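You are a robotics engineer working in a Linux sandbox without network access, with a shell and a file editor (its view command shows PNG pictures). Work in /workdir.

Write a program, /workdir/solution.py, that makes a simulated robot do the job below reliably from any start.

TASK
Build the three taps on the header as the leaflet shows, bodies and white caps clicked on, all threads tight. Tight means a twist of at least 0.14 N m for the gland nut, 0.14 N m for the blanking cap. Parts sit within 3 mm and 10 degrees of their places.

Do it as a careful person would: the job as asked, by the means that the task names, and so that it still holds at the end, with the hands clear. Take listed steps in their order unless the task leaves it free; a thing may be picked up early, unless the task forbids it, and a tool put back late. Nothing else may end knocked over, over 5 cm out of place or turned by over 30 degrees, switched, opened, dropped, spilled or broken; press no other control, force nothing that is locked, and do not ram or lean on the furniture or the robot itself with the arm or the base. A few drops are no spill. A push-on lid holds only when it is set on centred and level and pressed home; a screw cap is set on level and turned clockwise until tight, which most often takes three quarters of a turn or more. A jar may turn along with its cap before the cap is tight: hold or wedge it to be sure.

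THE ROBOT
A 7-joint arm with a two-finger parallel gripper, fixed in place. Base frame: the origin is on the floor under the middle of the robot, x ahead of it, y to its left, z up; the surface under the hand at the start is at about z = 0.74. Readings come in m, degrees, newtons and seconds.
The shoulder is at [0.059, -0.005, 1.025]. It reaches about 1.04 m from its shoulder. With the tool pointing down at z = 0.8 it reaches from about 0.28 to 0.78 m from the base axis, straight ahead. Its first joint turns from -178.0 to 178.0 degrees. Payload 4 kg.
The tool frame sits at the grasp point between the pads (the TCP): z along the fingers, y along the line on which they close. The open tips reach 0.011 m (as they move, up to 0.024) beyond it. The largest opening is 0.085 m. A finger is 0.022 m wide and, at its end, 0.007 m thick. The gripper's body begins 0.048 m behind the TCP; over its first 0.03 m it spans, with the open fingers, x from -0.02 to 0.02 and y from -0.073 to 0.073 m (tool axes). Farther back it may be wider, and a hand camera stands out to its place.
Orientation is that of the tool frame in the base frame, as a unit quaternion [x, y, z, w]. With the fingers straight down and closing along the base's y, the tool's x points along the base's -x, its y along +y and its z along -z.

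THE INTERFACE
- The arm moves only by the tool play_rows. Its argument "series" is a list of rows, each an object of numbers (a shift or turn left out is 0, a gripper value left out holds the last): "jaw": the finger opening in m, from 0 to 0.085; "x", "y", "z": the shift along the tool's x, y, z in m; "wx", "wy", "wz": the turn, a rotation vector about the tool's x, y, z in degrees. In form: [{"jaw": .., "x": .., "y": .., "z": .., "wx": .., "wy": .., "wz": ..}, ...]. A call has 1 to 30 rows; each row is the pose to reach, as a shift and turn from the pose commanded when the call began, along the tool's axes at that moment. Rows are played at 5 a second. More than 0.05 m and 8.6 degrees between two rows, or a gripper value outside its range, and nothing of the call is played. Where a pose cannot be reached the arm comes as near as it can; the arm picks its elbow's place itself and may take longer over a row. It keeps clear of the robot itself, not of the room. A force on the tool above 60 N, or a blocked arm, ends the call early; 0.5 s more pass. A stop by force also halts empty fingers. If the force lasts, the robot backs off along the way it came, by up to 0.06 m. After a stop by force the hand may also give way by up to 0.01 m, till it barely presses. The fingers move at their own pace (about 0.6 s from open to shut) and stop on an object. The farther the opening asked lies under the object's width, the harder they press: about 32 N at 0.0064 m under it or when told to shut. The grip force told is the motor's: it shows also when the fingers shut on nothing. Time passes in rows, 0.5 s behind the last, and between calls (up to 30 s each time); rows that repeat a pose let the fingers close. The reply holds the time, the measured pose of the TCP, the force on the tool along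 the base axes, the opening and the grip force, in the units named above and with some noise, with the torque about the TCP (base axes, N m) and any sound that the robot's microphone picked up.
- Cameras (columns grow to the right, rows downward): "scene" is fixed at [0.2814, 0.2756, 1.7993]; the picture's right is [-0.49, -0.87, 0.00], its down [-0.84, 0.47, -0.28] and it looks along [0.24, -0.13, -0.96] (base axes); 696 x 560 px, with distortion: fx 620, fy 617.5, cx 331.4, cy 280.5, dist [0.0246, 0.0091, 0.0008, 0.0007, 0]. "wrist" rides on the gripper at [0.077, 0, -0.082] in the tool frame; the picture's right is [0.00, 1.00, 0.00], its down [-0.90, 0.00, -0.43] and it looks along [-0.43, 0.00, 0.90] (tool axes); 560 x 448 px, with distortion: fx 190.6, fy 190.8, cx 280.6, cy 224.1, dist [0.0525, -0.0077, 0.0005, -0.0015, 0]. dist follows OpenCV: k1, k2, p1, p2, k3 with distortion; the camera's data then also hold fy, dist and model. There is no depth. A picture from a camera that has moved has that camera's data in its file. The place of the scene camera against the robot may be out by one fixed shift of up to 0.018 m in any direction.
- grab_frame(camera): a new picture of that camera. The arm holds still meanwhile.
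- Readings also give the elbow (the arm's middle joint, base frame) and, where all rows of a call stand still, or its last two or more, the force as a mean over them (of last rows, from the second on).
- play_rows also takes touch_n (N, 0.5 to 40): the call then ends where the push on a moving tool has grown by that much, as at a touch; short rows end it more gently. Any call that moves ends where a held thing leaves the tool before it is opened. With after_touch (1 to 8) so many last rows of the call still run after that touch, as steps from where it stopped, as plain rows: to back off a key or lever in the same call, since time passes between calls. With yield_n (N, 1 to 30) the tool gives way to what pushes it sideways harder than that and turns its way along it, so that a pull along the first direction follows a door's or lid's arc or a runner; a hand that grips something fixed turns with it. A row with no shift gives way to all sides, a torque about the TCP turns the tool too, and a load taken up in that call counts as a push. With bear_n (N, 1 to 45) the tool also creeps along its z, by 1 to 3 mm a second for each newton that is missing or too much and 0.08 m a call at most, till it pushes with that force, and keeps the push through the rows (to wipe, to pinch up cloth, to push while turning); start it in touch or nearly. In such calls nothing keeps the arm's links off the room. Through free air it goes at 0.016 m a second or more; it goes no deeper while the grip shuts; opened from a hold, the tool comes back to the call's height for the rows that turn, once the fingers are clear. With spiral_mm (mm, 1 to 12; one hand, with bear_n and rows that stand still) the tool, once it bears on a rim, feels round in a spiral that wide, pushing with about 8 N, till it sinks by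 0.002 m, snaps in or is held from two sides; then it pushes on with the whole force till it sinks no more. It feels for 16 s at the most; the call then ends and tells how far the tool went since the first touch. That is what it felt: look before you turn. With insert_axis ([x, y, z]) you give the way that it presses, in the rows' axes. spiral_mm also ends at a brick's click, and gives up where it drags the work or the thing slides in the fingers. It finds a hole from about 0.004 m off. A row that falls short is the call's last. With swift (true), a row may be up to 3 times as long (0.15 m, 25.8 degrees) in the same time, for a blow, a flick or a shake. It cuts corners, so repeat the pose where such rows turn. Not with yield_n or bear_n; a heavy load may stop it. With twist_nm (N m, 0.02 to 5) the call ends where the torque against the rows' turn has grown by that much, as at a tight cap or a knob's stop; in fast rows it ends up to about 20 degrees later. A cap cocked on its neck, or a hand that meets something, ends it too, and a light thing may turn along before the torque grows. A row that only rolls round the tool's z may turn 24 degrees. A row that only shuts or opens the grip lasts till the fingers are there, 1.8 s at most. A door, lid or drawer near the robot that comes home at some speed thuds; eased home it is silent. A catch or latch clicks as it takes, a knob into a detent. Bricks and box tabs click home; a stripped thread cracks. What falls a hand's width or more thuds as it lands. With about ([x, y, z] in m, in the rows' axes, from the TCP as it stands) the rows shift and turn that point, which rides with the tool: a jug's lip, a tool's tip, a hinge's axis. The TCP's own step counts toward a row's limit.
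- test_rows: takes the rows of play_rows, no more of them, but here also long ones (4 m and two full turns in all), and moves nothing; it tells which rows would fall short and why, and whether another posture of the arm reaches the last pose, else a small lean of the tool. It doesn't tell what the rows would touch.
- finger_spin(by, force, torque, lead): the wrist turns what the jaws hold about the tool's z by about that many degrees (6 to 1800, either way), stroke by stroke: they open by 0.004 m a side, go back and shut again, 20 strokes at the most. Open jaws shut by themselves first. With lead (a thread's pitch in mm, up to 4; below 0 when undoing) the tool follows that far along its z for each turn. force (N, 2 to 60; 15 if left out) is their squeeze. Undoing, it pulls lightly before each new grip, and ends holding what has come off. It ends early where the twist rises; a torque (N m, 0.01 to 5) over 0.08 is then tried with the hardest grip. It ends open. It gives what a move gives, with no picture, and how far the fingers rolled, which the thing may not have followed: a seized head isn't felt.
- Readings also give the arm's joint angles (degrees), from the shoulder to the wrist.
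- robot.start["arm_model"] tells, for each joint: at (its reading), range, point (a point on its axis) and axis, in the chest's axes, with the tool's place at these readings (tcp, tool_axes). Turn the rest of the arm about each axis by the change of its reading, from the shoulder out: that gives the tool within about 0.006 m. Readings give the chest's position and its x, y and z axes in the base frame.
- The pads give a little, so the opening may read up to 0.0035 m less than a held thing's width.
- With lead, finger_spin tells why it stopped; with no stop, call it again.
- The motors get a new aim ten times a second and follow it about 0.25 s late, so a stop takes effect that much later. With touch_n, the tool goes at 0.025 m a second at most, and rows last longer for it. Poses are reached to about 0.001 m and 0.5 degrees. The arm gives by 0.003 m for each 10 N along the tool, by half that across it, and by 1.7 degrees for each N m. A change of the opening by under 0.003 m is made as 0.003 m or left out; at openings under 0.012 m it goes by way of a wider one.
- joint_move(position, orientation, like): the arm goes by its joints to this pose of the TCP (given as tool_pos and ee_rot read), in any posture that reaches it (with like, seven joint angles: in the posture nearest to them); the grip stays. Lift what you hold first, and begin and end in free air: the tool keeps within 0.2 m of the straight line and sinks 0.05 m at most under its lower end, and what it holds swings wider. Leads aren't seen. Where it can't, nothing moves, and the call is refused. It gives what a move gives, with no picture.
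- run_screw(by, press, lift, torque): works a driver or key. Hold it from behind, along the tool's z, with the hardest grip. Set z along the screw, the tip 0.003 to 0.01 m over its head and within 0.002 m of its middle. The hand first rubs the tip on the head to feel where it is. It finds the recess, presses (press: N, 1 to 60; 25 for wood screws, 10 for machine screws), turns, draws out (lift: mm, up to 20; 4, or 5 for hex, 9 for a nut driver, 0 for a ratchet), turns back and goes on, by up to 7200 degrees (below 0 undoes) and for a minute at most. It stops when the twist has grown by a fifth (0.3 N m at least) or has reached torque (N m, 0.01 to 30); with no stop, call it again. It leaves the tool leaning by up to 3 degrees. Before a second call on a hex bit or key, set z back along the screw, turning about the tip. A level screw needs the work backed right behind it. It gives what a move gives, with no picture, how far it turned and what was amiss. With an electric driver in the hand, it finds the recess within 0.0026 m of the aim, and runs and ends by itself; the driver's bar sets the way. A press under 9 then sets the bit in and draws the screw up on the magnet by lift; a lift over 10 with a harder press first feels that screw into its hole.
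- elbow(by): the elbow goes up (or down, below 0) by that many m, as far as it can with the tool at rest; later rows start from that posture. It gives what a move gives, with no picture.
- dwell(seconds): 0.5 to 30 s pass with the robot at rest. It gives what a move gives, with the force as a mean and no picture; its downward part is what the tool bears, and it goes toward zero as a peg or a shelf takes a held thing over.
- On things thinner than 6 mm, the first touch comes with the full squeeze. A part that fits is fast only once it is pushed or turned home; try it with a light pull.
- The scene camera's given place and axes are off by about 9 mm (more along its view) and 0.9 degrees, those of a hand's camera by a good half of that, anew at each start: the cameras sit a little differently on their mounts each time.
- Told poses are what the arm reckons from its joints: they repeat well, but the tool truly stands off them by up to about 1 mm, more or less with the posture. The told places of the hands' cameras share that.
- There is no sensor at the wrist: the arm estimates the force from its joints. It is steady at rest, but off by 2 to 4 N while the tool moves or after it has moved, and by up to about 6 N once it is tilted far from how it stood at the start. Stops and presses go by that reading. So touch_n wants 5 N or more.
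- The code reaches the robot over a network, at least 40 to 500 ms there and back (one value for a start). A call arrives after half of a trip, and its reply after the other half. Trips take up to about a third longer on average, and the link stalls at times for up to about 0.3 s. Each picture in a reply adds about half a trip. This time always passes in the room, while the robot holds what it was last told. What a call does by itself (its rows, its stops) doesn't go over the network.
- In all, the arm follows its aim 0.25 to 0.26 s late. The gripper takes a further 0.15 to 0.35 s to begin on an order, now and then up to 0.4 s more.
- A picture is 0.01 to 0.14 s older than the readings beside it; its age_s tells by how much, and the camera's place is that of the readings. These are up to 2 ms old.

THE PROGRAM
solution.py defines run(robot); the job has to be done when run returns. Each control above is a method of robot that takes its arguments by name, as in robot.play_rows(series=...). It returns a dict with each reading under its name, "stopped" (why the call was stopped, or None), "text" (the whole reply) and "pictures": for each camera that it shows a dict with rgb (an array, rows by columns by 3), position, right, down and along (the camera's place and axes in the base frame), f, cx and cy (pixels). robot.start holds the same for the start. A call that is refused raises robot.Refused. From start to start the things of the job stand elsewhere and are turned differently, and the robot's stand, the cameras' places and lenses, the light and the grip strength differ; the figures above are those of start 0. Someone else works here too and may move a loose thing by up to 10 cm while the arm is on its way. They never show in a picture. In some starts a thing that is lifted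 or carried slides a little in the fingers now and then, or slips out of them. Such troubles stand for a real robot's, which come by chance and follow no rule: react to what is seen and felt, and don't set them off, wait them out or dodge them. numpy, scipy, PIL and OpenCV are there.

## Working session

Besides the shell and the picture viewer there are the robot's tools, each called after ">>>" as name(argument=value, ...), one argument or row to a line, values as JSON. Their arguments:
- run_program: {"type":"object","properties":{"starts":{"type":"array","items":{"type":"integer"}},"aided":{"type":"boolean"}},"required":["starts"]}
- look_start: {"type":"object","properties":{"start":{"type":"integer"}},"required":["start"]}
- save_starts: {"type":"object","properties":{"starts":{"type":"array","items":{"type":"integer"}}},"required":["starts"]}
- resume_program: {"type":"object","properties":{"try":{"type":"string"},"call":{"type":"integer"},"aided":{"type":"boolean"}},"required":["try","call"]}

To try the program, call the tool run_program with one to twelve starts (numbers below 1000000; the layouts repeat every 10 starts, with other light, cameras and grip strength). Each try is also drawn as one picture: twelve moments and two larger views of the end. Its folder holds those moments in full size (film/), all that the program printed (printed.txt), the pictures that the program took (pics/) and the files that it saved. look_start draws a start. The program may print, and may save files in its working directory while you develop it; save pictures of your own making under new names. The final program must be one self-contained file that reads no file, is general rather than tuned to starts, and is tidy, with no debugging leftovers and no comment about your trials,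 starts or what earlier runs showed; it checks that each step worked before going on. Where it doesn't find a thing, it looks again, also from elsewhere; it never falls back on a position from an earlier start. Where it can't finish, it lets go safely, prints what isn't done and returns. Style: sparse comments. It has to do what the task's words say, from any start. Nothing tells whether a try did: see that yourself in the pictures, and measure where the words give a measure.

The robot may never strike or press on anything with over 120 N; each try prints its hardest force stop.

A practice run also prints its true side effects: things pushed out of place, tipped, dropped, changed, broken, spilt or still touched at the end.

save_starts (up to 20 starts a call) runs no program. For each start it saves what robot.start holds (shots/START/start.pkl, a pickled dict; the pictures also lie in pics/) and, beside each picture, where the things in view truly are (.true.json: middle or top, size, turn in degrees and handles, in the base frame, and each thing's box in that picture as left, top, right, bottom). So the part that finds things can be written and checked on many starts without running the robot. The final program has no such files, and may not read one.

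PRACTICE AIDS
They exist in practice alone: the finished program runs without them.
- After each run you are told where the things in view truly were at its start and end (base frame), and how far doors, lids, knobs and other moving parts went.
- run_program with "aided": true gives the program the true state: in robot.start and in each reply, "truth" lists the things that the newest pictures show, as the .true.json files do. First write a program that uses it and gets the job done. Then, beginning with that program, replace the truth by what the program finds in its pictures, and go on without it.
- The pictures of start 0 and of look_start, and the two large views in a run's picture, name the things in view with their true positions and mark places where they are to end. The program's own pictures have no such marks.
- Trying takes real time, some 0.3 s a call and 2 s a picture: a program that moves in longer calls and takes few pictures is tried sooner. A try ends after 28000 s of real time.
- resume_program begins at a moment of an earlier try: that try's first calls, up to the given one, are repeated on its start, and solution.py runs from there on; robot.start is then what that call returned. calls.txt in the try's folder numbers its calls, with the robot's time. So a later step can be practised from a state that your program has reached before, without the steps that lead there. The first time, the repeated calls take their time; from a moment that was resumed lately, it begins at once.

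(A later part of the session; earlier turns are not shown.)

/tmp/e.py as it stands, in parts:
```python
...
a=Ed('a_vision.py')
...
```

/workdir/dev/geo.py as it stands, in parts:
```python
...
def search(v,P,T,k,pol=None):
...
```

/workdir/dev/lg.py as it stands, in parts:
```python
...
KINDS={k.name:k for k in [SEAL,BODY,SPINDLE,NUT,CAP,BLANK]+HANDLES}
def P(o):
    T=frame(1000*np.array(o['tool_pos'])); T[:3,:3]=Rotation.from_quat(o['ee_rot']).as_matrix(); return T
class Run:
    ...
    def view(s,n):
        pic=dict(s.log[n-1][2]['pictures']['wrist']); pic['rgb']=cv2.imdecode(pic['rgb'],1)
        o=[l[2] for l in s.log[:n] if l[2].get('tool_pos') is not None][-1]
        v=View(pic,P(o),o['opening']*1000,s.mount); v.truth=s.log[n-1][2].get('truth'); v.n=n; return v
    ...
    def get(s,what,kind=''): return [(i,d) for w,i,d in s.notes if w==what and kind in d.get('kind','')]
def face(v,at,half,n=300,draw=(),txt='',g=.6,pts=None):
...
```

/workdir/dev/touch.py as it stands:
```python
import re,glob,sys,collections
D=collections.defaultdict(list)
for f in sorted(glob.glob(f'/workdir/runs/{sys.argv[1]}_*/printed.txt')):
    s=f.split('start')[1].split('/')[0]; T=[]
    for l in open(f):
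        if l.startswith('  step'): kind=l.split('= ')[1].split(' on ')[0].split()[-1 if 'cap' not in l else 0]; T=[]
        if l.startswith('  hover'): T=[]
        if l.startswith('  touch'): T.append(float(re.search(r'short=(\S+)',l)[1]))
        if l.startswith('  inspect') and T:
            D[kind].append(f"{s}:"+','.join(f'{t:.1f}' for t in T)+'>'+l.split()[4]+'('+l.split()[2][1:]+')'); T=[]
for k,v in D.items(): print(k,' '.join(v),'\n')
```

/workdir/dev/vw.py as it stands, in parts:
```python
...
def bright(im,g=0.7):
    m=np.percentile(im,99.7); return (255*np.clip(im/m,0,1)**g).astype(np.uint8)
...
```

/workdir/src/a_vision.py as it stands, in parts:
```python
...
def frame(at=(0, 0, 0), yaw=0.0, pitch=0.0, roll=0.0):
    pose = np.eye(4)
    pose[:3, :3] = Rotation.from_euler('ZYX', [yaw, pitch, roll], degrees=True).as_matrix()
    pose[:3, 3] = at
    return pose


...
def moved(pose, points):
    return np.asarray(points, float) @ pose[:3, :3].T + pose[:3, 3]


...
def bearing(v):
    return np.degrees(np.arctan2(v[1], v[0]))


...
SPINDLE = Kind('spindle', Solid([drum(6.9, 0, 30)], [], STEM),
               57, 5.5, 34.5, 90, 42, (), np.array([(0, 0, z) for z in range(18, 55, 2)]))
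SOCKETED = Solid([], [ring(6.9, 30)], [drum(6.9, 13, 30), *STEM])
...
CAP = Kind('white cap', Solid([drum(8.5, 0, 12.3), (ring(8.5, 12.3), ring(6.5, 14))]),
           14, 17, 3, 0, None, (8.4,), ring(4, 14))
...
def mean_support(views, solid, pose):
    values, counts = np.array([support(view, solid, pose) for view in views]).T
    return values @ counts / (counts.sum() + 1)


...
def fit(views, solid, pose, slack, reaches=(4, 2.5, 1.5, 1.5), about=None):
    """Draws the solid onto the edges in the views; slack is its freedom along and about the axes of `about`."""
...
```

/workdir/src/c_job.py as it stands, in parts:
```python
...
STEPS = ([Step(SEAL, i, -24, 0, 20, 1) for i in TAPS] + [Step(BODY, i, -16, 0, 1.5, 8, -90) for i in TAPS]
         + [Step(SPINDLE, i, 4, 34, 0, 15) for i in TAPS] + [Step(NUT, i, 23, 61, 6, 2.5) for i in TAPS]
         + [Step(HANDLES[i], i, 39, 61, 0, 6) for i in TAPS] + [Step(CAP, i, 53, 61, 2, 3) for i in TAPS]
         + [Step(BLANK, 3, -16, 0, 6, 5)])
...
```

```bash
cd /workdir/dev; ./st 019 31 'white cap on the RINSE' 12 175; ./st 019 31 'spindle on the HOT' 6 175;  ./st 019 45 'spindle on the RINSE' 6 175; ./st 019 46 'spindle on the RINSE' 6 175; ./st 019 46 'seal on the HOT' 70 175 | grep -v '^  header' | head -56; python - <<'E'
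from lg import *
r=Run(19,41); q=Run(19,31)
ims=[face(r.view(n),(724,584,770),80,400) for n in (100,171,194,261,267)]+[face(r.view(279),(590,126,820),70,400)]
ims+=[face(q.view(n),(680,125,747),40,400) for n in [p for p in q.pics if 579<=p<=590][:2]]
cv2.imwrite('/workdir/v/a.png',np.vstack([np.hstack(ims[:4]),np.hstack(ims[4:8])])[...,::-1])
E
```

```text
  step =========== white cap on the RINSE outlet t=1159 #577
  sight #579 0.57[678.8 124.8 739.9] 0.56[681.4 125.7 743.9] 0.12[646.5 109.9 743.9]
  plan cost 0.2 psi -40 lean 0 w 17 crowd 0.0
  pick #583 0.70 [679.  124.7 739.9   0.   -0.   -0. ] 
  gripped t=1173 #586 p=[679.2 124.8 766.7] psi=-40 F=[-0.6  0.3 -0.5] Mz=-0.04 op=16.6 gf=25.7 
  stands #589 psi -85 dH [-0.2 -0.2] 0.38 mid [589.7 126.6 893.7] 
  touch t=1183 #591 p=[591.4 126.3 893.8] psi=-85 F=[0.5 0.  0.3] Mz=-0.01 op=15.7 gf=23.9  short=2.10 off [ 1.6 -0.2]
    # 593 ['heard: thud']
  inspect #595 0.06 gap 9.8 turn 0.0 tilt 0 
white cap on the RINSE outlet: it is not on the outlet
  header #603 [589.7 202.4 809.9   0.   -0.  -89.9] d [ 0.2 -0.3  0.2] 0.61
  stock #615 bla0.76(622,460)
  step =========== spindle on the HOT outlet t=378 #213
  sight #215 0.24[ 520.2 -189.6  743.9] 0.29[ 520.3 -189.9  743.9]
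  plan cost 0.4 psi -90 lean 0 w 5.5 crowd 0.0
  pick #219 0.56 [ 519.9 -187.4  739.9   -0.    -0.     0. ] TRUE[ 520. -190.  772.] y-90.0 t0
  gripped t=396 #225 p=[ 519.8 -187.2  798.6] psi=-50 F=[-0.9  0.6 -0.6] Mz=-0.08 op=8.0 gf=37.9 
spindle on the HOT outlet: the fingers missed the spindle
  step =========== spindle on the RINSE outlet t=370 #202
  sight #204 0.34[ 521.6 -486.7  743.5] 0.41[ 522.6 -492.2  743.5]
  plan cost 0.1 psi -90 lean -0 w 5.5 crowd 0.0
  pick #208 0.46 [ 519.4 -488.2  739.5    0.     0.    -0. ] TRUE[ 520. -490.  772.] y-90.0 t0
  gripped t=391 #214 p=[ 519.4 -488.7  798.3] psi=-50 F=[-1.4 -1.6 -1.4] Mz=-0.04 op=8.0 gf=42.9 
spindle on the RINSE outlet: the fingers missed the spindle
  step =========== spindle on the RINSE outlet t=836 #374
  sight #376 0.79[ 518.7 -389.8  739.8] 0.79[ 518.7 -389.8  739.8]
  plan cost 0.1 psi -90 lean 0 w 5.5 crowd 0.0
  pick #380 0.47 [ 518.8 -389.8  743.8   -0.     0.     0. ] TRUE[ 520. -390.  772.] y-90.0 t0
spindle on the RINSE outlet: something is in the way of the fingers
  trouble t=851 #382 p=[ 519.4 -389.5  819.1] psi=-90 F=[-1.6  1.2  0.7] Mz=0.11 op=15.9 gf=0.0 
  step =========== seal on the HOT outlet t=68 #35
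  sight #37 0.81[499.3 254.4 743.8] 0.81[499.3 254.4 743.8]
  plan cost 0.0 psi -70 lean -0 w 11 crowd 0.8
  pick #41 0.67 [499.4 254.6 743.8  -0.    0.    0. ] TRUE[500. 256. 748.] y-87.0 t0
  gripped t=105 #44 p=[487.2 250.1 772.2] psi=-70 F=[0.1 0.6 1. ] Mz=0.02 op=9.2 gf=16.0 
    # 46 STOP stopped in row 12: the held thing left the tool; the commanded pose is now the measured one
    # 46 ['heard: thud']
seal on the HOT outlet: stopped in row 12: the held thing left the tool; the commanded pose is now the measured one
  trouble t=111 #46 p=[545.8  34.6 853.6] psi=-6 F=[-2.2  2.1 -0.3] Mz=0.08 op=3.2 gf=0.0 heard: thud
  stock #66 bod0.66(713,173) bod0.65(611,369) bod0.64(598,204) sea0.74(495,335) sea0.74(504,175) sea0.32(480,134) bla0.76(717,262) red0.56(750,-116) blu0.52(733,-339) ora0.53(
  inspect #68 0.00 gap 15.3 turn -134.6 tilt 30 
seal on the HOT outlet: it is not on the outlet
  stock #89 bod0.67(611,369) bod0.67(713,173) bod0.65(598,204) sea0.74(495,335) sea0.74(504,175) sea0.31(481,134) bla0.76(717,262) red0.57(750,-116) blu0.53(733,-339) ora0.55(
  sight #91 0.83[495.1 334.2 743.8] 0.83[495.1 334.2 743.8]
  plan cost 0.0 psi 0 lean -0 w 11 crowd 0.0
  pick #95 0.59 [495.  334.2 743.8  -0.    0.    0. ] TRUE[495. 335. 748.] y-87.0 t0
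  gripped t=234 #98 p=[494.9 321.1 772. ] psi=-0 F=[ 0.1 -0.4  0.5] Mz=-0.11 op=9.2 gf=16.3 
  stands #101 psi -5 dH [-0.2 -0.2] 0.63 mid [551.7  25.9 828.8] TRUE[553.  26. 830.] y-93.0 t1
  touch t=246 #103 p=[550.4  13.7 833.8] psi=-5 F=[-0.3 -0.2  1.6] Mz=0.09 op=9.2 gf=16.0  short=-0.20 off [ 0.1 -0.2]
  inspect #107 0.32 gap 0.0 turn 0.0 tilt 0 TRUE[552.  26. 790.] y-105.0 t0
  step =========== seal on the COLD outlet t=252 #107
  sight #109 0.77[504.  174.7 743.8] 0.77[504.  174.7 743.8] 0.33[482.5 134.5 743.8]
  plan cost 0.2 psi 70 lean -0 w 11 crowd 0.0
  pick #113 0.64 [504.1 174.7 743.8  -0.    0.   -0. ] TRUE[505. 176. 748.] y-87.0 t0
  gripped t=268 #116 p=[515.9 170.4 771.8] psi=70 F=[-0.5 -0.1  0.3] Mz=0.09 op=10.0 gf=13.4 
  stands #119 psi -10 dH [ 0.1 -0.3] 0.67 mid [627.8  19.5 829.6] TRUE[628.  20. 830.] y-167.0 t1
  touch t=280 #121 p=[624.7   7.6 834.1] psi=-10 F=[-0.7 -1.1  0.8] Mz=0.1 op=10.0 gf=13.5  short=0.30 off [-0.3  0.1]
  inspect #125 0.34 gap 0.1 turn -0.0 tilt 0 TRUE[628.  21. 790.] y-178.0 t0
  step =========== seal on the RINSE outlet t=285 #125
  sight #127 0.46[482.3 133.6 743.8] 0.46[482.3 133.6 743.8] 0.04[479.2 154.3 739.8]
  plan cost 0.0 psi 10 lean 0 w 11 crowd 0.0
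  pick #131 0.19 [482.2 133.6 743.8   0.   -0.   -0. ] TRUE[484. 134. 753.] y-87.0 t34
  gripped t=302 #134 p=[485.  121.9 773.6] psi=10 F=[-2.1  1.   4.9] Mz=-0.04 op=5.2 gf=0.7 
seal on the RINSE outlet: the fingers missed the seal
  trouble t=302 #134 p=[485.  121.9 773.6] psi=10 F=[-2.1  1.   4.9] Mz=-0.04 op=5.2 gf=0.7 
  stock #154 bod0.68(612,369) bod0.67(714,173) bod0.65(598,204) sea0.31(481,134) bla0.77(718,262) red0.56(751,-116) blu0.53(733,-339) ora0.55(639,-230) spi0.37(520,-230) spi0.
  sight #156 0.47[482.1 133.5 743.8] 0.47[482.2 133.5 743.8] 0.05[478.5 153.6 743.8]
  plan cost 0.0 psi -30 lean 0 w 11 crowd 0.0
  pick #160 0.34 [482.1 133.7 743.8  -0.   -0.   -0. ] TRUE[483. 135. 754.] y-85.0 t26
seal on the RINSE outlet: something is in the way of the fingers
  trouble t=368 #162 p=[476.  123.6 774.8] psi=-30 F=[-0.4 -0.2 -0.1] Mz=0.04 op=18.0 gf=0.1 
  stock #182 bod0.66(714,173) bod0.66(612,369) bod0.64(598,204) sea0.39(480,135) bla0.77(718,262) red0.56(750,-116) blu0.54(733,-339) ora0.55(639,-230) spi0.37(519,-309) spi0.
  sight #184 0.10[478.8 135.2 739.8] 0.54[482.6 137.6 743.8]
  plan cost 0.0 psi -10 lean 0 w 11 crowd 0.0
  pick #188 0.31 [482.9 137.5 743.8   0.    0.    0. ] TRUE[484. 138. 755.] y-88.0 t0
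  gripped t=441 #191 p=[481.6 127.8 774.9] psi=-10 F=[-0.5  2.4  6.1] Mz=-0.01 op=10.4 gf=23.5 
  stands #194 psi 0 dH [ 0.2 -0.2] 0.62 mid [702.6  13.6 830.4] TRUE[704.  14. 838.] y-78.0 t1
  touch t=452 #196 p=[703.2   1.3 834. ] psi=0 F=[-2.5  0.8  4.4] Mz=0.09 op=10.4 gf=22.6  short=-2.88 off [-0.   0.3]
  inspect #200 0.62 gap 17.5 turn -90.3 tilt 17 TRUE[703.  14. 808.] y-86.0 t17
  click t=462 #202 p=[704.   15.4 830.3] psi=-5 F=[2.  3.5 1.6] Mz=0.05 op=30.4 gf=1.3  short=12.86
  inspect #206 0.61 gap 16.8 turn -89.9 tilt 16 TRUE[704.  14. 807.] y-85.0 t15
seal on the RINSE outlet: the fingers missed it
  trouble t=473 #209 p=[704.   28.2 834.7] psi=-5 F=[ 0.  -1.2  0.8] Mz=0.02 op=1.6 gf=0.1 
  stock #229 bod0.66(714,173) bod0.66(612,369) bod0.65(598,204) bla0.75(718,262) red0.56(750,-116) blu0.54(733,-339) ora0.54(639,-229) spi0.37(519,-310) spi0.37(519,-389) spi0
  stock #241 bod0.66(612,369) bod0.66(714,173) bod0.64(598,204) bla0.75(718,262) red0.56(750,-116) blu0.53(733,-339) ora0.56(639,-229) spi0.41(519,-309) spi0.39(519,-229) spi0
  inspect #243 0.35 gap -1.1 turn 0.0 tilt 0 TRUE[704.  14. 790.] y-85.0 t0
```

View /workdir/v/a.png

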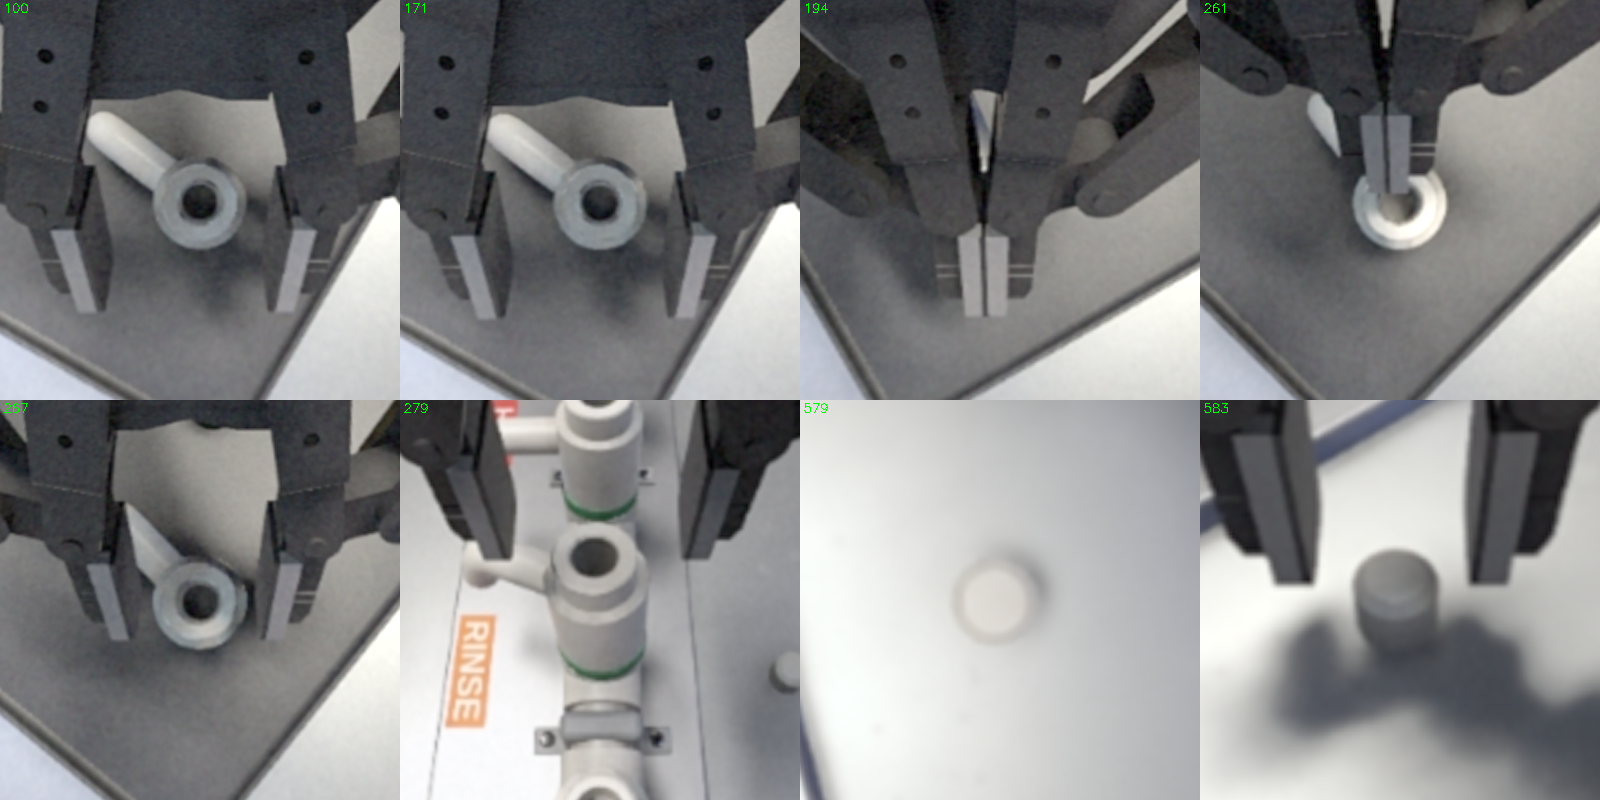

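```bash
cd /workdir/dev; cat >> lg.py <<'E'
def calls(r,a,b):
    for i in range(a,b+1):
        n,k,o=r.log[i-1]
        if o.get('tool_pos') is None: print(i,n); continue
        T=P(o); print(i,n,len(k.get('series',[])),{x:y for x,y in k.items() if x in('touch_n','twist_nm')},T[:3,3],'psi %.0f'%bearing(T[:,0]),'op %.1f'%(o['opening']*1000),o['grasp_force'],o['contact_force'],o['moment'][2],(o.get('stopped') or '')[:40])
def show(ims,cols=4):
    ims=ims+[np.zeros_like(ims[0])]*(-len(ims)%cols)
    cv2.imwrite('/workdir/v/a.png',np.vstack([np.hstack(ims[i:i+cols]) for i in range(0,len(ims),cols)])[...,::-1])
E
python - <<'E'
from lg import *
r=Run(19,41); q=Run(19,31)
calls(r,280,297); calls(q,584,595); calls(q,510,512)
d=[d for i,d in q.get('stands') if i==589][0]
ims=[face(q.view(589),d['pose'][:3,3],30,400,[(CAP.solid,d['pose']),(SPINDLE.solid,d['header']@STEPS[8].place)]),face(q.view(589),d['pose'][:3,3],30,400),face(q.view(595),(590,126,860),60,400),face(r.view(289),(590,126,820),70,400)]
ims+=[face(q.view(n),(620,126,760),150,400) for n in [p for p in q.pics if 596<=p<=615][:5][1:]]
show(ims)
E
```

```text
280 play_rows 30 {} [589.7 124.4 887. ] psi 129 op 36.9 0.1 [0.0, 1.3, 0.2] -0.07 
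281 play_rows 10 {} [589.2 124.8 887.4] psi -172 op 36.9 0.1 [0.6, 0.9, 0.2] 0.01 
282 play_rows 7 {'touch_n': 6} [589.6 125.3 862. ] psi -172 op 36.9 0.0 [0.7, -0.6, 0.8] 0.06 
283 play_rows 2 {} [589.4 125.4 862.2] psi -172 op 26.0 41.2 [0.7, -0.5, 0.8] 0.08 
284 play_rows 30 {} [589.1 124.9 862.4] psi -31 op 26.0 40.6 [1.3, 1.1, 0.2] 0.01 
285 play_rows 10 {} [589.9 125.4 862.5] psi -89 op 26.4 41.8 [3.3, 0.5, 0.1] 0.49 
286 play_rows 2 {} [589.8 124.9 862.5] psi -90 op 36.5 0.1 [-0.7, 0.3, 1.2] 0.01 
287 play_rows 7 {} [589.3 125.  894.8] psi -90 op 36.5 0.1 [-0.1, -0.7, 0.6] -0.1 
288 play_rows 3 {} [589.8 125.4 884.8] psi -90 op 45.2 0.2 [0.3, 1.0, 1.6] 0.01 
289 grab_frame
290 play_rows 16 {} [589.9 125.6 884.1] psi 10 op 37.2 0.0 [-0.4, 0.5, 1.8] 0.0 
291 play_rows 7 {'touch_n': 6} [589.4 125.1 858.7] psi 10 op 37.2 0.0 [1.0, 0.8, 1.0] -0.09 
292 play_rows 2 {} [589.5 125.1 858.9] psi 10 op 26.8 40.9 [1.0, 0.6, 1.0] -0.11 
293 play_rows 16 {} [590.1 125.4 858.4] psi -89 op 26.4 39.8 [1.6, 0.6, 1.5] 0.46 
294 play_rows 2 {} [590.  125.4 858.4] psi -90 op 36.5 0.0 [1.2, 0.9, 1.9] 0.11 
295 play_rows 7 {} [589.7 125.1 890.6] psi -90 op 36.5 0.1 [0.1, 1.0, -0.4] -0.19 
296 play_rows 3 {} [589.6 125.2 885.7] psi -90 op 45.6 0.0 [0.8, 1.3, 1.8] -0.15 
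297 grab_frame
584 play_rows 3 {} [678.7 124.7 782.1] psi -40 op 26.9 0.0 [0.3, 0.9, -0.3] 0.08 
585 play_rows 5 {'touch_n': 6} [679.1 124.8 766.7] psi -40 op 26.9 0.1 [0.3, 0.4, 1.0] 0.03 
586 play_rows 2 {} [679.2 124.8 766.7] psi -40 op 16.6 25.7 [-0.6, 0.2, -0.9] -0.04 
587 play_rows 7 {} [679.7 124.7 786.7] psi -40 op 16.6 25.6 [-1.3, 0.6, -4.3] -0.01 
588 play_rows 15 {} [589.8 126.4 913.5] psi -85 op 15.7 23.7 [1.2, 0.7, 0.0] 0.06 
589 grab_frame
590 play_rows 3 {} [590.2 126.4 909.6] psi -85 op 15.7 23.7 [1.3, 0.2, 0.7] 0.05 
591 play_rows 10 {'touch_n': 6} [591.4 126.3 893.8] psi -85 op 15.7 23.9 [0.5, 0.0, 0.3] -0.01 stopped in row 10: the force on the tool
592 play_rows 2 {} [590.2 126.1 893.7] psi -85 op 27.2 0.0 [-1.0, 0.4, -0.6] -0.13 
593 play_rows 7 {} [589.9 126.7 925.4] psi -85 op 27.2 0.0 [-1.5, -0.4, -2.8] -0.06 
594 play_rows 3 {} [589.7 126.1 911.4] psi -90 op 45.1 0.1 [1.6, 1.2, -0.2] 0.12 
595 grab_frame
510 play_rows 6 {} [769.6 -74.  824.9] psi -80 op 27.2 0.0 [0.5, 1.8, -2.4] -0.03 
511 play_rows 7 {'touch_n': 6} [769.6 -73.7 799.7] psi -80 op 27.2 0.1 [0.8, 1.0, -3.3] -0.09 stopped in row 7: the force on the tool 
512 play_rows 2 {} [769.7 -73.6 800.6] psi -80 op 37.1 0.1 [1.9, 0.8, -3.7] -0.12 
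```

View /workdir/v/a.png

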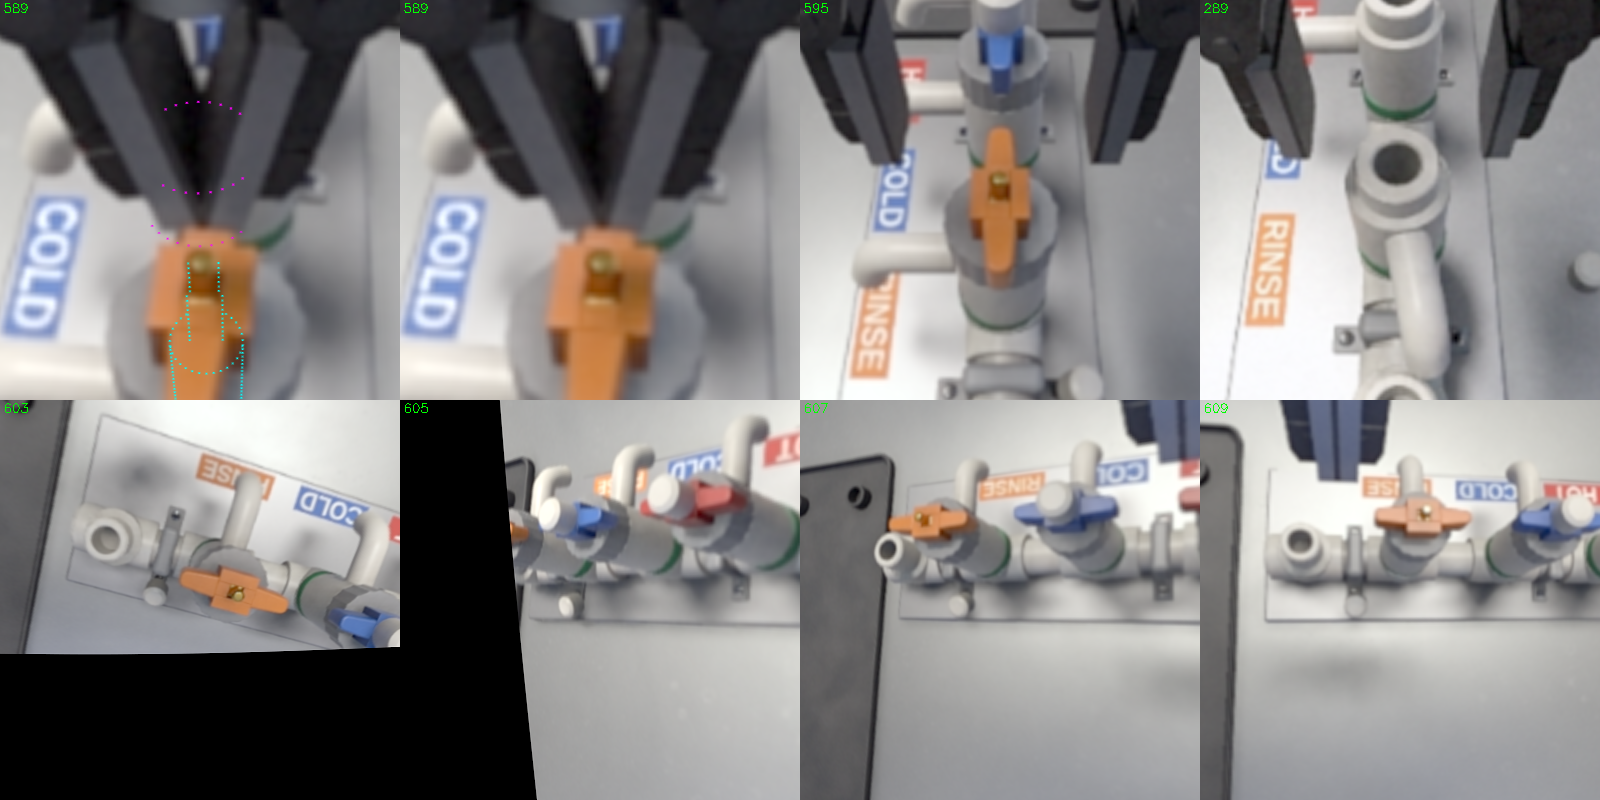

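```bash
cd /workdir/dev; python - <<'E'
from lg import *
q=Run(19,31)
ims=[cv2.resize(bright(q.view(589).rgb[48:,80:480],.5),(400,400))]
for s,ns,at in ((31,(215,219),(520,-190)),(45,(204,208),(520,-490)),(46,(376,380),(519.2,-389.6))):
    r=Run(19,s)
    for n in ns: ims.append(face(r.view(n),(*at,775),36,400,[(SOCKETED,frame((*at,744)))]))
r=Run(19,44); 
for i,d in r.get('pick','spindle')[:2]: ims.append(face(r.view(i),d['pose'][:3,3]+(0,0,31),36,400,[(SOCKETED,d['pose'])]))
r=Run(19,49); 
for i,d in r.get('pick','spindle')[:3]: ims.append(face(r.view(i),d['pose'][:3,3]+(0,0,31),36,400,[(SOCKETED,d['pose'])]))
show(ims)
E
grep -h -B2 'no longer there' ../runs/019_start4[0234589]/printed.txt | cut -c1-150
```

```text
  plan cost 0.3 psi -15 lean -0 w 17 crowd 1.0
  pick #445 -0.00 [706.  -82.1 743.6   0.    0.  165.1] 
orange handle on the RINSE outlet: the orange handle is no longer there
--
  plan cost 0.4 psi 62 lean -0 w 27 crowd 0.0
  pick #144 0.00 [711.1 -16.5 739.8  -0.   -0.  -28.2] 
body on the RINSE outlet: the body is no longer there
--
  plan cost 5.2 psi 27 lean 45 w 17 crowd 0.0
  pick #472 0.00 [ 741.5 -440.4  743.5    0.    -0.    26.7] TRUE[ 740. -442.  751.] y27.0 t0
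blue handle on the COLD outlet: the blue handle is no longer there
--
  plan cost 5.2 psi 27 lean 45 w 17 crowd 0.0
  pick #501 0.00 [ 741.2 -440.5  743.5   -0.    -0.    26.9] TRUE[ 740. -442.  751.] y27.0 t0
blue handle on the COLD outlet: the blue handle is no longer there
--
  step =========== spindle on the HOT outlet t=305 #166
  sight #168 0.16[ 522.5 -228.5  744. ] 0.13[ 523.9 -231.5  740. ]
spindle on the HOT outlet: the spindle is no longer there
--
  step =========== spindle on the RINSE outlet t=424 #224
  sight #226 0.15[ 518.2 -226.8  744. ] 0.14[ 523.1 -228.   740. ]
spindle on the RINSE outlet: the spindle is no longer there
--
  plan cost 0.0 psi -120 lean 0 w 36 crowd 0.0
  pick #405 0.03 [ 682.7 -210.1  744.3   -0.    -0.    -0. ] 
gland nut on the RINSE outlet: the gland nut is no longer there
--
  step =========== spindle on the COLD outlet t=407 #194
  sight #196 0.05[ 523.2 -390.5  743.5] 0.18[ 524.1 -390.8  739.5]
spindle on the COLD outlet: the spindle is no longer there
--
  plan cost 1.3 psi -4 lean 5 w 17 crowd 0.0
  pick #449 -0.00 [ 710.7 -320.5  739.5   -0.     0.   175.9] 
blue handle on the COLD outlet: the blue handle is no longer there
```

View /workdir/v/a.png

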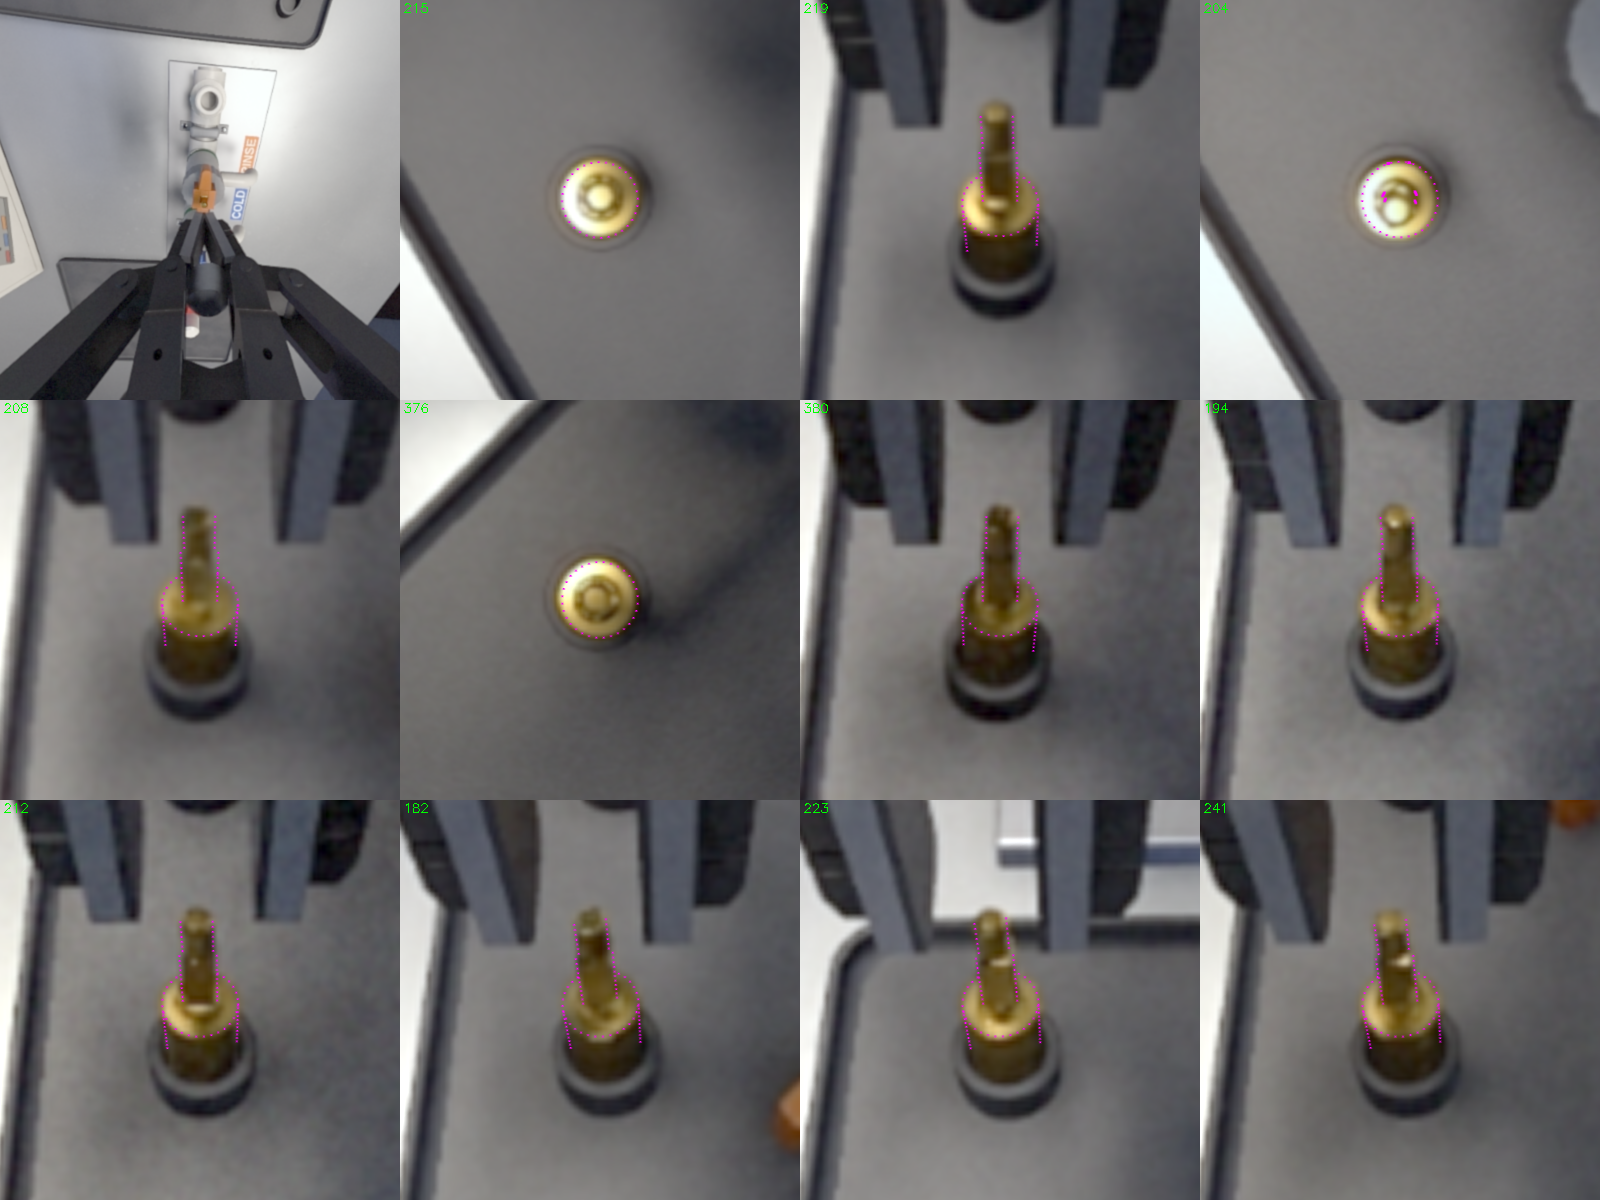

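```bash
cd /workdir/dev; cat > t5.py <<'E'
from lg import *
import collections
D=collections.defaultdict(list); ims=[]
for s in [31,33,*range(40,50)]:
    r=Run(19,s)
    for i,d in r.get('stands'):
        v=r.view(i); k=KINDS[d['kind']]
        p=fit([v],k.solid,d['pose'],(.5,.5,.5,.01,.01,1 if k.period>90 else .01),(1.5,1.5))
        sc=mean_support([v],k.solid,p)
        D[k.name.replace('red ','').replace('blue ','').replace('orange ','')].append((sc,s,i))
        if k is CAP and sc<.3: ims.append(face(v,moved(p,(0,0,7)),22,260,[(k.solid,p)],f'{s} {sc:.2f}'))
for k,L in D.items(): print(k,len(L),' '.join(f'{a:.2f}/{s}#{i}' for a,s,i in sorted(L)[:8]))
show(ims[:12],6)
E
python t5.py; grep -h hover ../runs/014_start33/printed.txt | cut -c1-200 | tail -3
```

```text
seal 37 0.28/48#93 0.31/46#194 0.41/48#75 0.45/47#64 0.46/44#47 0.49/49#65 0.49/42#46 0.51/42#64
body 36 0.41/46#259 0.43/46#314 0.43/47#127 0.46/40#163 0.47/31#180 0.47/44#128 0.48/43#174 0.48/42#127
spindle 33 0.27/43#265 0.28/43#283 0.35/46#416 0.39/42#222 0.39/40#226 0.41/40#208 0.41/42#240 0.42/46#359
gland nut 33 0.21/40#318 0.38/42#262 0.42/45#268 0.43/43#305 0.43/40#251 0.44/48#330 0.46/49#325 0.47/48#253
handle 33 0.40/43#457 0.41/47#411 0.41/43#553 0.43/46#632 0.43/40#433 0.44/46#596 0.46/40#477 0.46/47#429
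white cap 33 -0.09/31#589 0.14/33#498 0.17/43#621 0.17/48#566 0.18/33#474 0.18/43#598 0.22/47#499 0.22/45#489
blanking cap 10 0.51/43#643 0.53/47#526 0.55/46#728 0.57/42#601 0.57/48#640 0.58/33#525 0.59/40#573 0.61/44#554
  hover #115 psi -15 dH [ 0.6  0.7 -0.4] 0.60 dG [-0.3  0.3  0.1  0.  -0.   0. ] 0.66 mid [682.2 -90.9 826.8] TRUE[682. -90. 828.] y-137.0 t1
  hover #137 psi -20 dH [0.1 0.3 0.1] 0.60 dG [ 2.5 -0.1 -0.1  0.   0.1 -2.7] 0.17 mid [541.4 -40.7 847.3] TRUE[532. -56. 840.] y-21.0 t7
  hover #158 psi -20 dH [-0.3 -0.1  0. ] 0.64 dG [ 0.3 -0.  -0.1 -0.   0.2 -4.7] 0.42 mid [538.9 -39.9 847.5] TRUE[532. -59. 849.] y-21.0 t1
```

View /workdir/v/a.png

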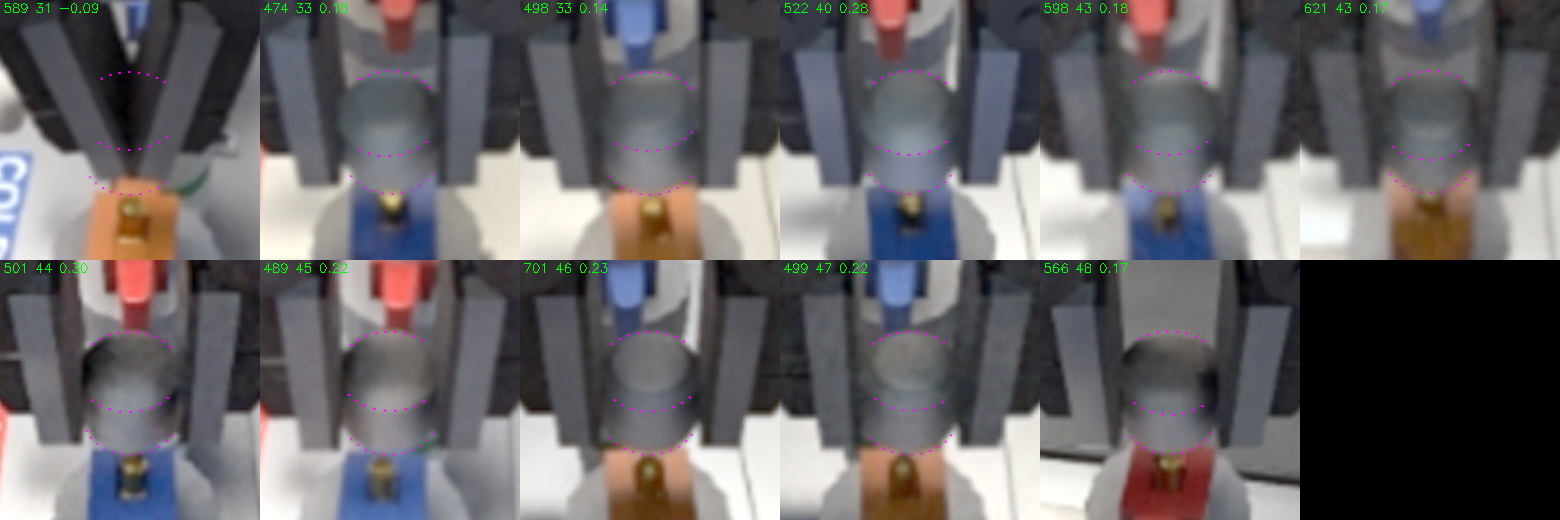

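```bash
cd /workdir/dev; python - <<'E'
import re,glob,numpy as np
for f in sorted(glob.glob('/workdir/runs/019_*/printed.txt')):
    s=f.split('start')[1].split('/')[0]
    for l in open(f):
        if l.startswith('  step'): k=l.split('= ')[1].split(' on ')[0]
        if l.startswith('  stands') and 'TRUE' in l:
            m=np.array(re.search(r'mid \[([^]]*)',l)[1].split(),float)
            T=[(np.array(a.split(),float),int(t)) for a,t in re.findall(r'TRUE\[([^]]*)\] y\S+ t(\d+)',l)]
            c,t=min(T,key=lambda x:np.linalg.norm(x[0]-m)); d=c-m
            if abs(d[2])>2.2 or 2<t<178 or (k!='body' and np.linalg.norm(d[:2])>2): print(s,k,l.split()[1],d.round(1),t)
E
python touch.py 019 | cut -c1-2500 | sed -E 's/\(\.[0-9]+\)//g' | awk '{printf "%s ",$1; for(i=2;i<=NF;i++) if($1=="seal"||$i~/,/) printf "%s ",$i; print NF-1}' | grep -v '^ '; for s in 31 33 40 42 43 44 45 46 47 48 49; do grep -v '^$' ../runs/019_start$s/printed.txt | awk -v s=$s '/step ====/{if($3=="gland"||$3=="blanking")printf " | "} /^  stroke/{printf "%s", ($NF=="stiff=True"?"S":"-")} /^  twists/{gsub(/[^-0-9. ]/,""); m=-9; for(i=1;i<=NF;i++) if($i>m)m=$i; printf " %s", m} /^  slack/{match($0,/Mz=[^ ]*/); printf "[%s]", substr($0,RSTART+3,RLENGTH-3)} END{print " ",s}'; done
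```

```text
33 seal #87 [0.2 1.2 2.6] 2
33 white cap #498 [-0.2  0.9  2.2] 0
40 gland nut #318 [-0.7  0.1  2.5] 1
40 white cap #499 [ 0.  -0.7  2.2] 1
41 seal #65 [0.5 1.  2. ] 4
42 seal #46 [-1.2  0.8  1. ] 4
43 seal #47 [ 0.  -1.6  1.5] 5
44 seal #47 [-0.5  0.6  1.3] 4
46 seal #194 [1.4 0.4 7.6] 1
47 seal #64 [-0.2 -0.8  2.1] 4
47 seal #82 [ 0.3 -0.5  2.1] 3
48 seal #75 [ 0.  -0.8  0.7] 6
48 seal #93 [0.  0.4 1.6] 6
seal 31:0.2>1.1 31:0.2>0.9 31:-0.0>1.4 33:0.9>16.9 33:0.5>0.1 33:-0.3>1.4 40:0.8>0.5 40:0.7>-0.1 40:-0.0>1.5 41:0.2>-0.3 41:-0.0>14.0 41:0.0>0.8 42:0.0>0.1 42:0.9>-1.0 42:-0.1>1.0 43:1.9,1.4,2.1,0.5>17.4 43:0.7>-0.9 43:0.4>-0.1 43:0.1>-1.5 44:-0.3>1.0 44:0.3>-0.7 44:0.8>-1.3 45:0.1>-0.5 45:0.3>-0.8 45:0.6>-0.3 46:-0.2>0.0 46:0.3>0.1 46:-2.9>17.5 47:0.1>0.2 47:0.3>1.6 47:0.3>0.7 48:0.6>2.5 48:-0.3>0.1 48:0.3>0.5 49:0.8>1.4 49:0.6>-0.6 49:0.3>1.9 37
body 36
spindle 40:27.6,-0.1>-0.0 46:28.1,28.6,28.5,-0.1>0.1 33
nut 33
handle 33
white 33
blanking 43:7.7,0.1>6.2 10
 | ----S 0.73[0.08] 0.95[-0.01] | ----S 0.77[-0.12] 0.95[-0.06] | ----S 0.79[0.04] 0.84[-0.01]  31
 | ----S 0.66[-0.25] 0.69[-0.18] | ----S 0.71[-0.15] 0.66[-0.19] | ----S 0.75[0.02] 0.73[-0.11] | S -0.04[-0.17]-S -0.17[-0.2]S -0.11[-0.14]---------S 0.49[-0.21] 0.49[-0.3]  33
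 | -S 0.25[0.23]-S 0.19[-0.05]-S 0.68[0.14] 0.74[0.0] | ----S 1.02[0.05] 0.96[-0.05] | ----S 0.51[0.08] 0.8[-0.06] | --S 0.29[0.02]--S 0.11[-0.1]-------S 0.76[0.1] 0.69[0.04]  40
 | S 0.08[0.07]----S 0.47[-0.09] 0.41[-0.09] | ---S 0.01[0.12]S 0.7[-0.08] 0.68[0.19] | -S 0.15[-0.03]---S 0.56[-0.03] 0.57[0.06] | -------S 0.15[0.11]-----S 0.64[0.08] 0.52[-0.08]  42
 | ----S 0.64[-0.04] 0.55[-0.11] | ----S 0.58[-0.03] 0.49[-0.08] | ----S 0.53[-0.11] 0.62[0.0] | -------------S 0.4[0.02] 0.53[0.03]  43
 | ----S 0.67[-0.17] 0.73[-0.04] | ----S 0.62[-0.07] 0.6[-0.05] | ----S 0.96[-0.09] 0.9[-0.07] | -------------S 0.77[-0.13] 0.73[-0.14]  44
 | ----S 0.79[0.09] 0.61[-0.13] | ----S 0.92[0.04] 0.97[0.02] | ----S 0.5[-0.1] 0.51[-0.1] | -------------S 0.87[-0.01] 0.52[0.04]  45
 | ----S 0.49[-0.1] 0.54[0.06] | ----S 0.59[0.06] 0.51[-0.03] | -S 0.09[0.04]--S 0.53[-0.01] 0.54[-0.02] | -------------S 0.55[0.12] 0.54[0.07]  46
 | ----S 0.52[0.1] 0.75[0.13] | S 0.13[0.04]----S 0.61[0.05] 0.77[-0.03] | ----S 0.64[0.1] 0.55[0.02] | -------------S 0.81[0.06] 0.73[0.01]  47
 | S 0.12[0.02]-S 0.1[-0.08]--S 0.6[-0.03] 0.84[0.16] | --S 0.08[-0.24] 0.11[0.08]--S 0.5[-0.18] 0.51[-0.04] | ---S 0.08[-0.03]-S 0.65[-0.04] 0.44[-0.01] | ------------S 0.43[-0.03] 0.5[0.03]  48
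 | -S 0.29[0.05]--S 0.85[0.24] 0.88[0.1] | --S 0.25[0.14]-S 0.72[0.09] 0.73[0.01] | ----S 0.75[0.1] 0.58[0.12] | --------S 0.19[0.04]S 0.26[0.09]---S 0.5[0.12] 0.73[0.31]  49
```

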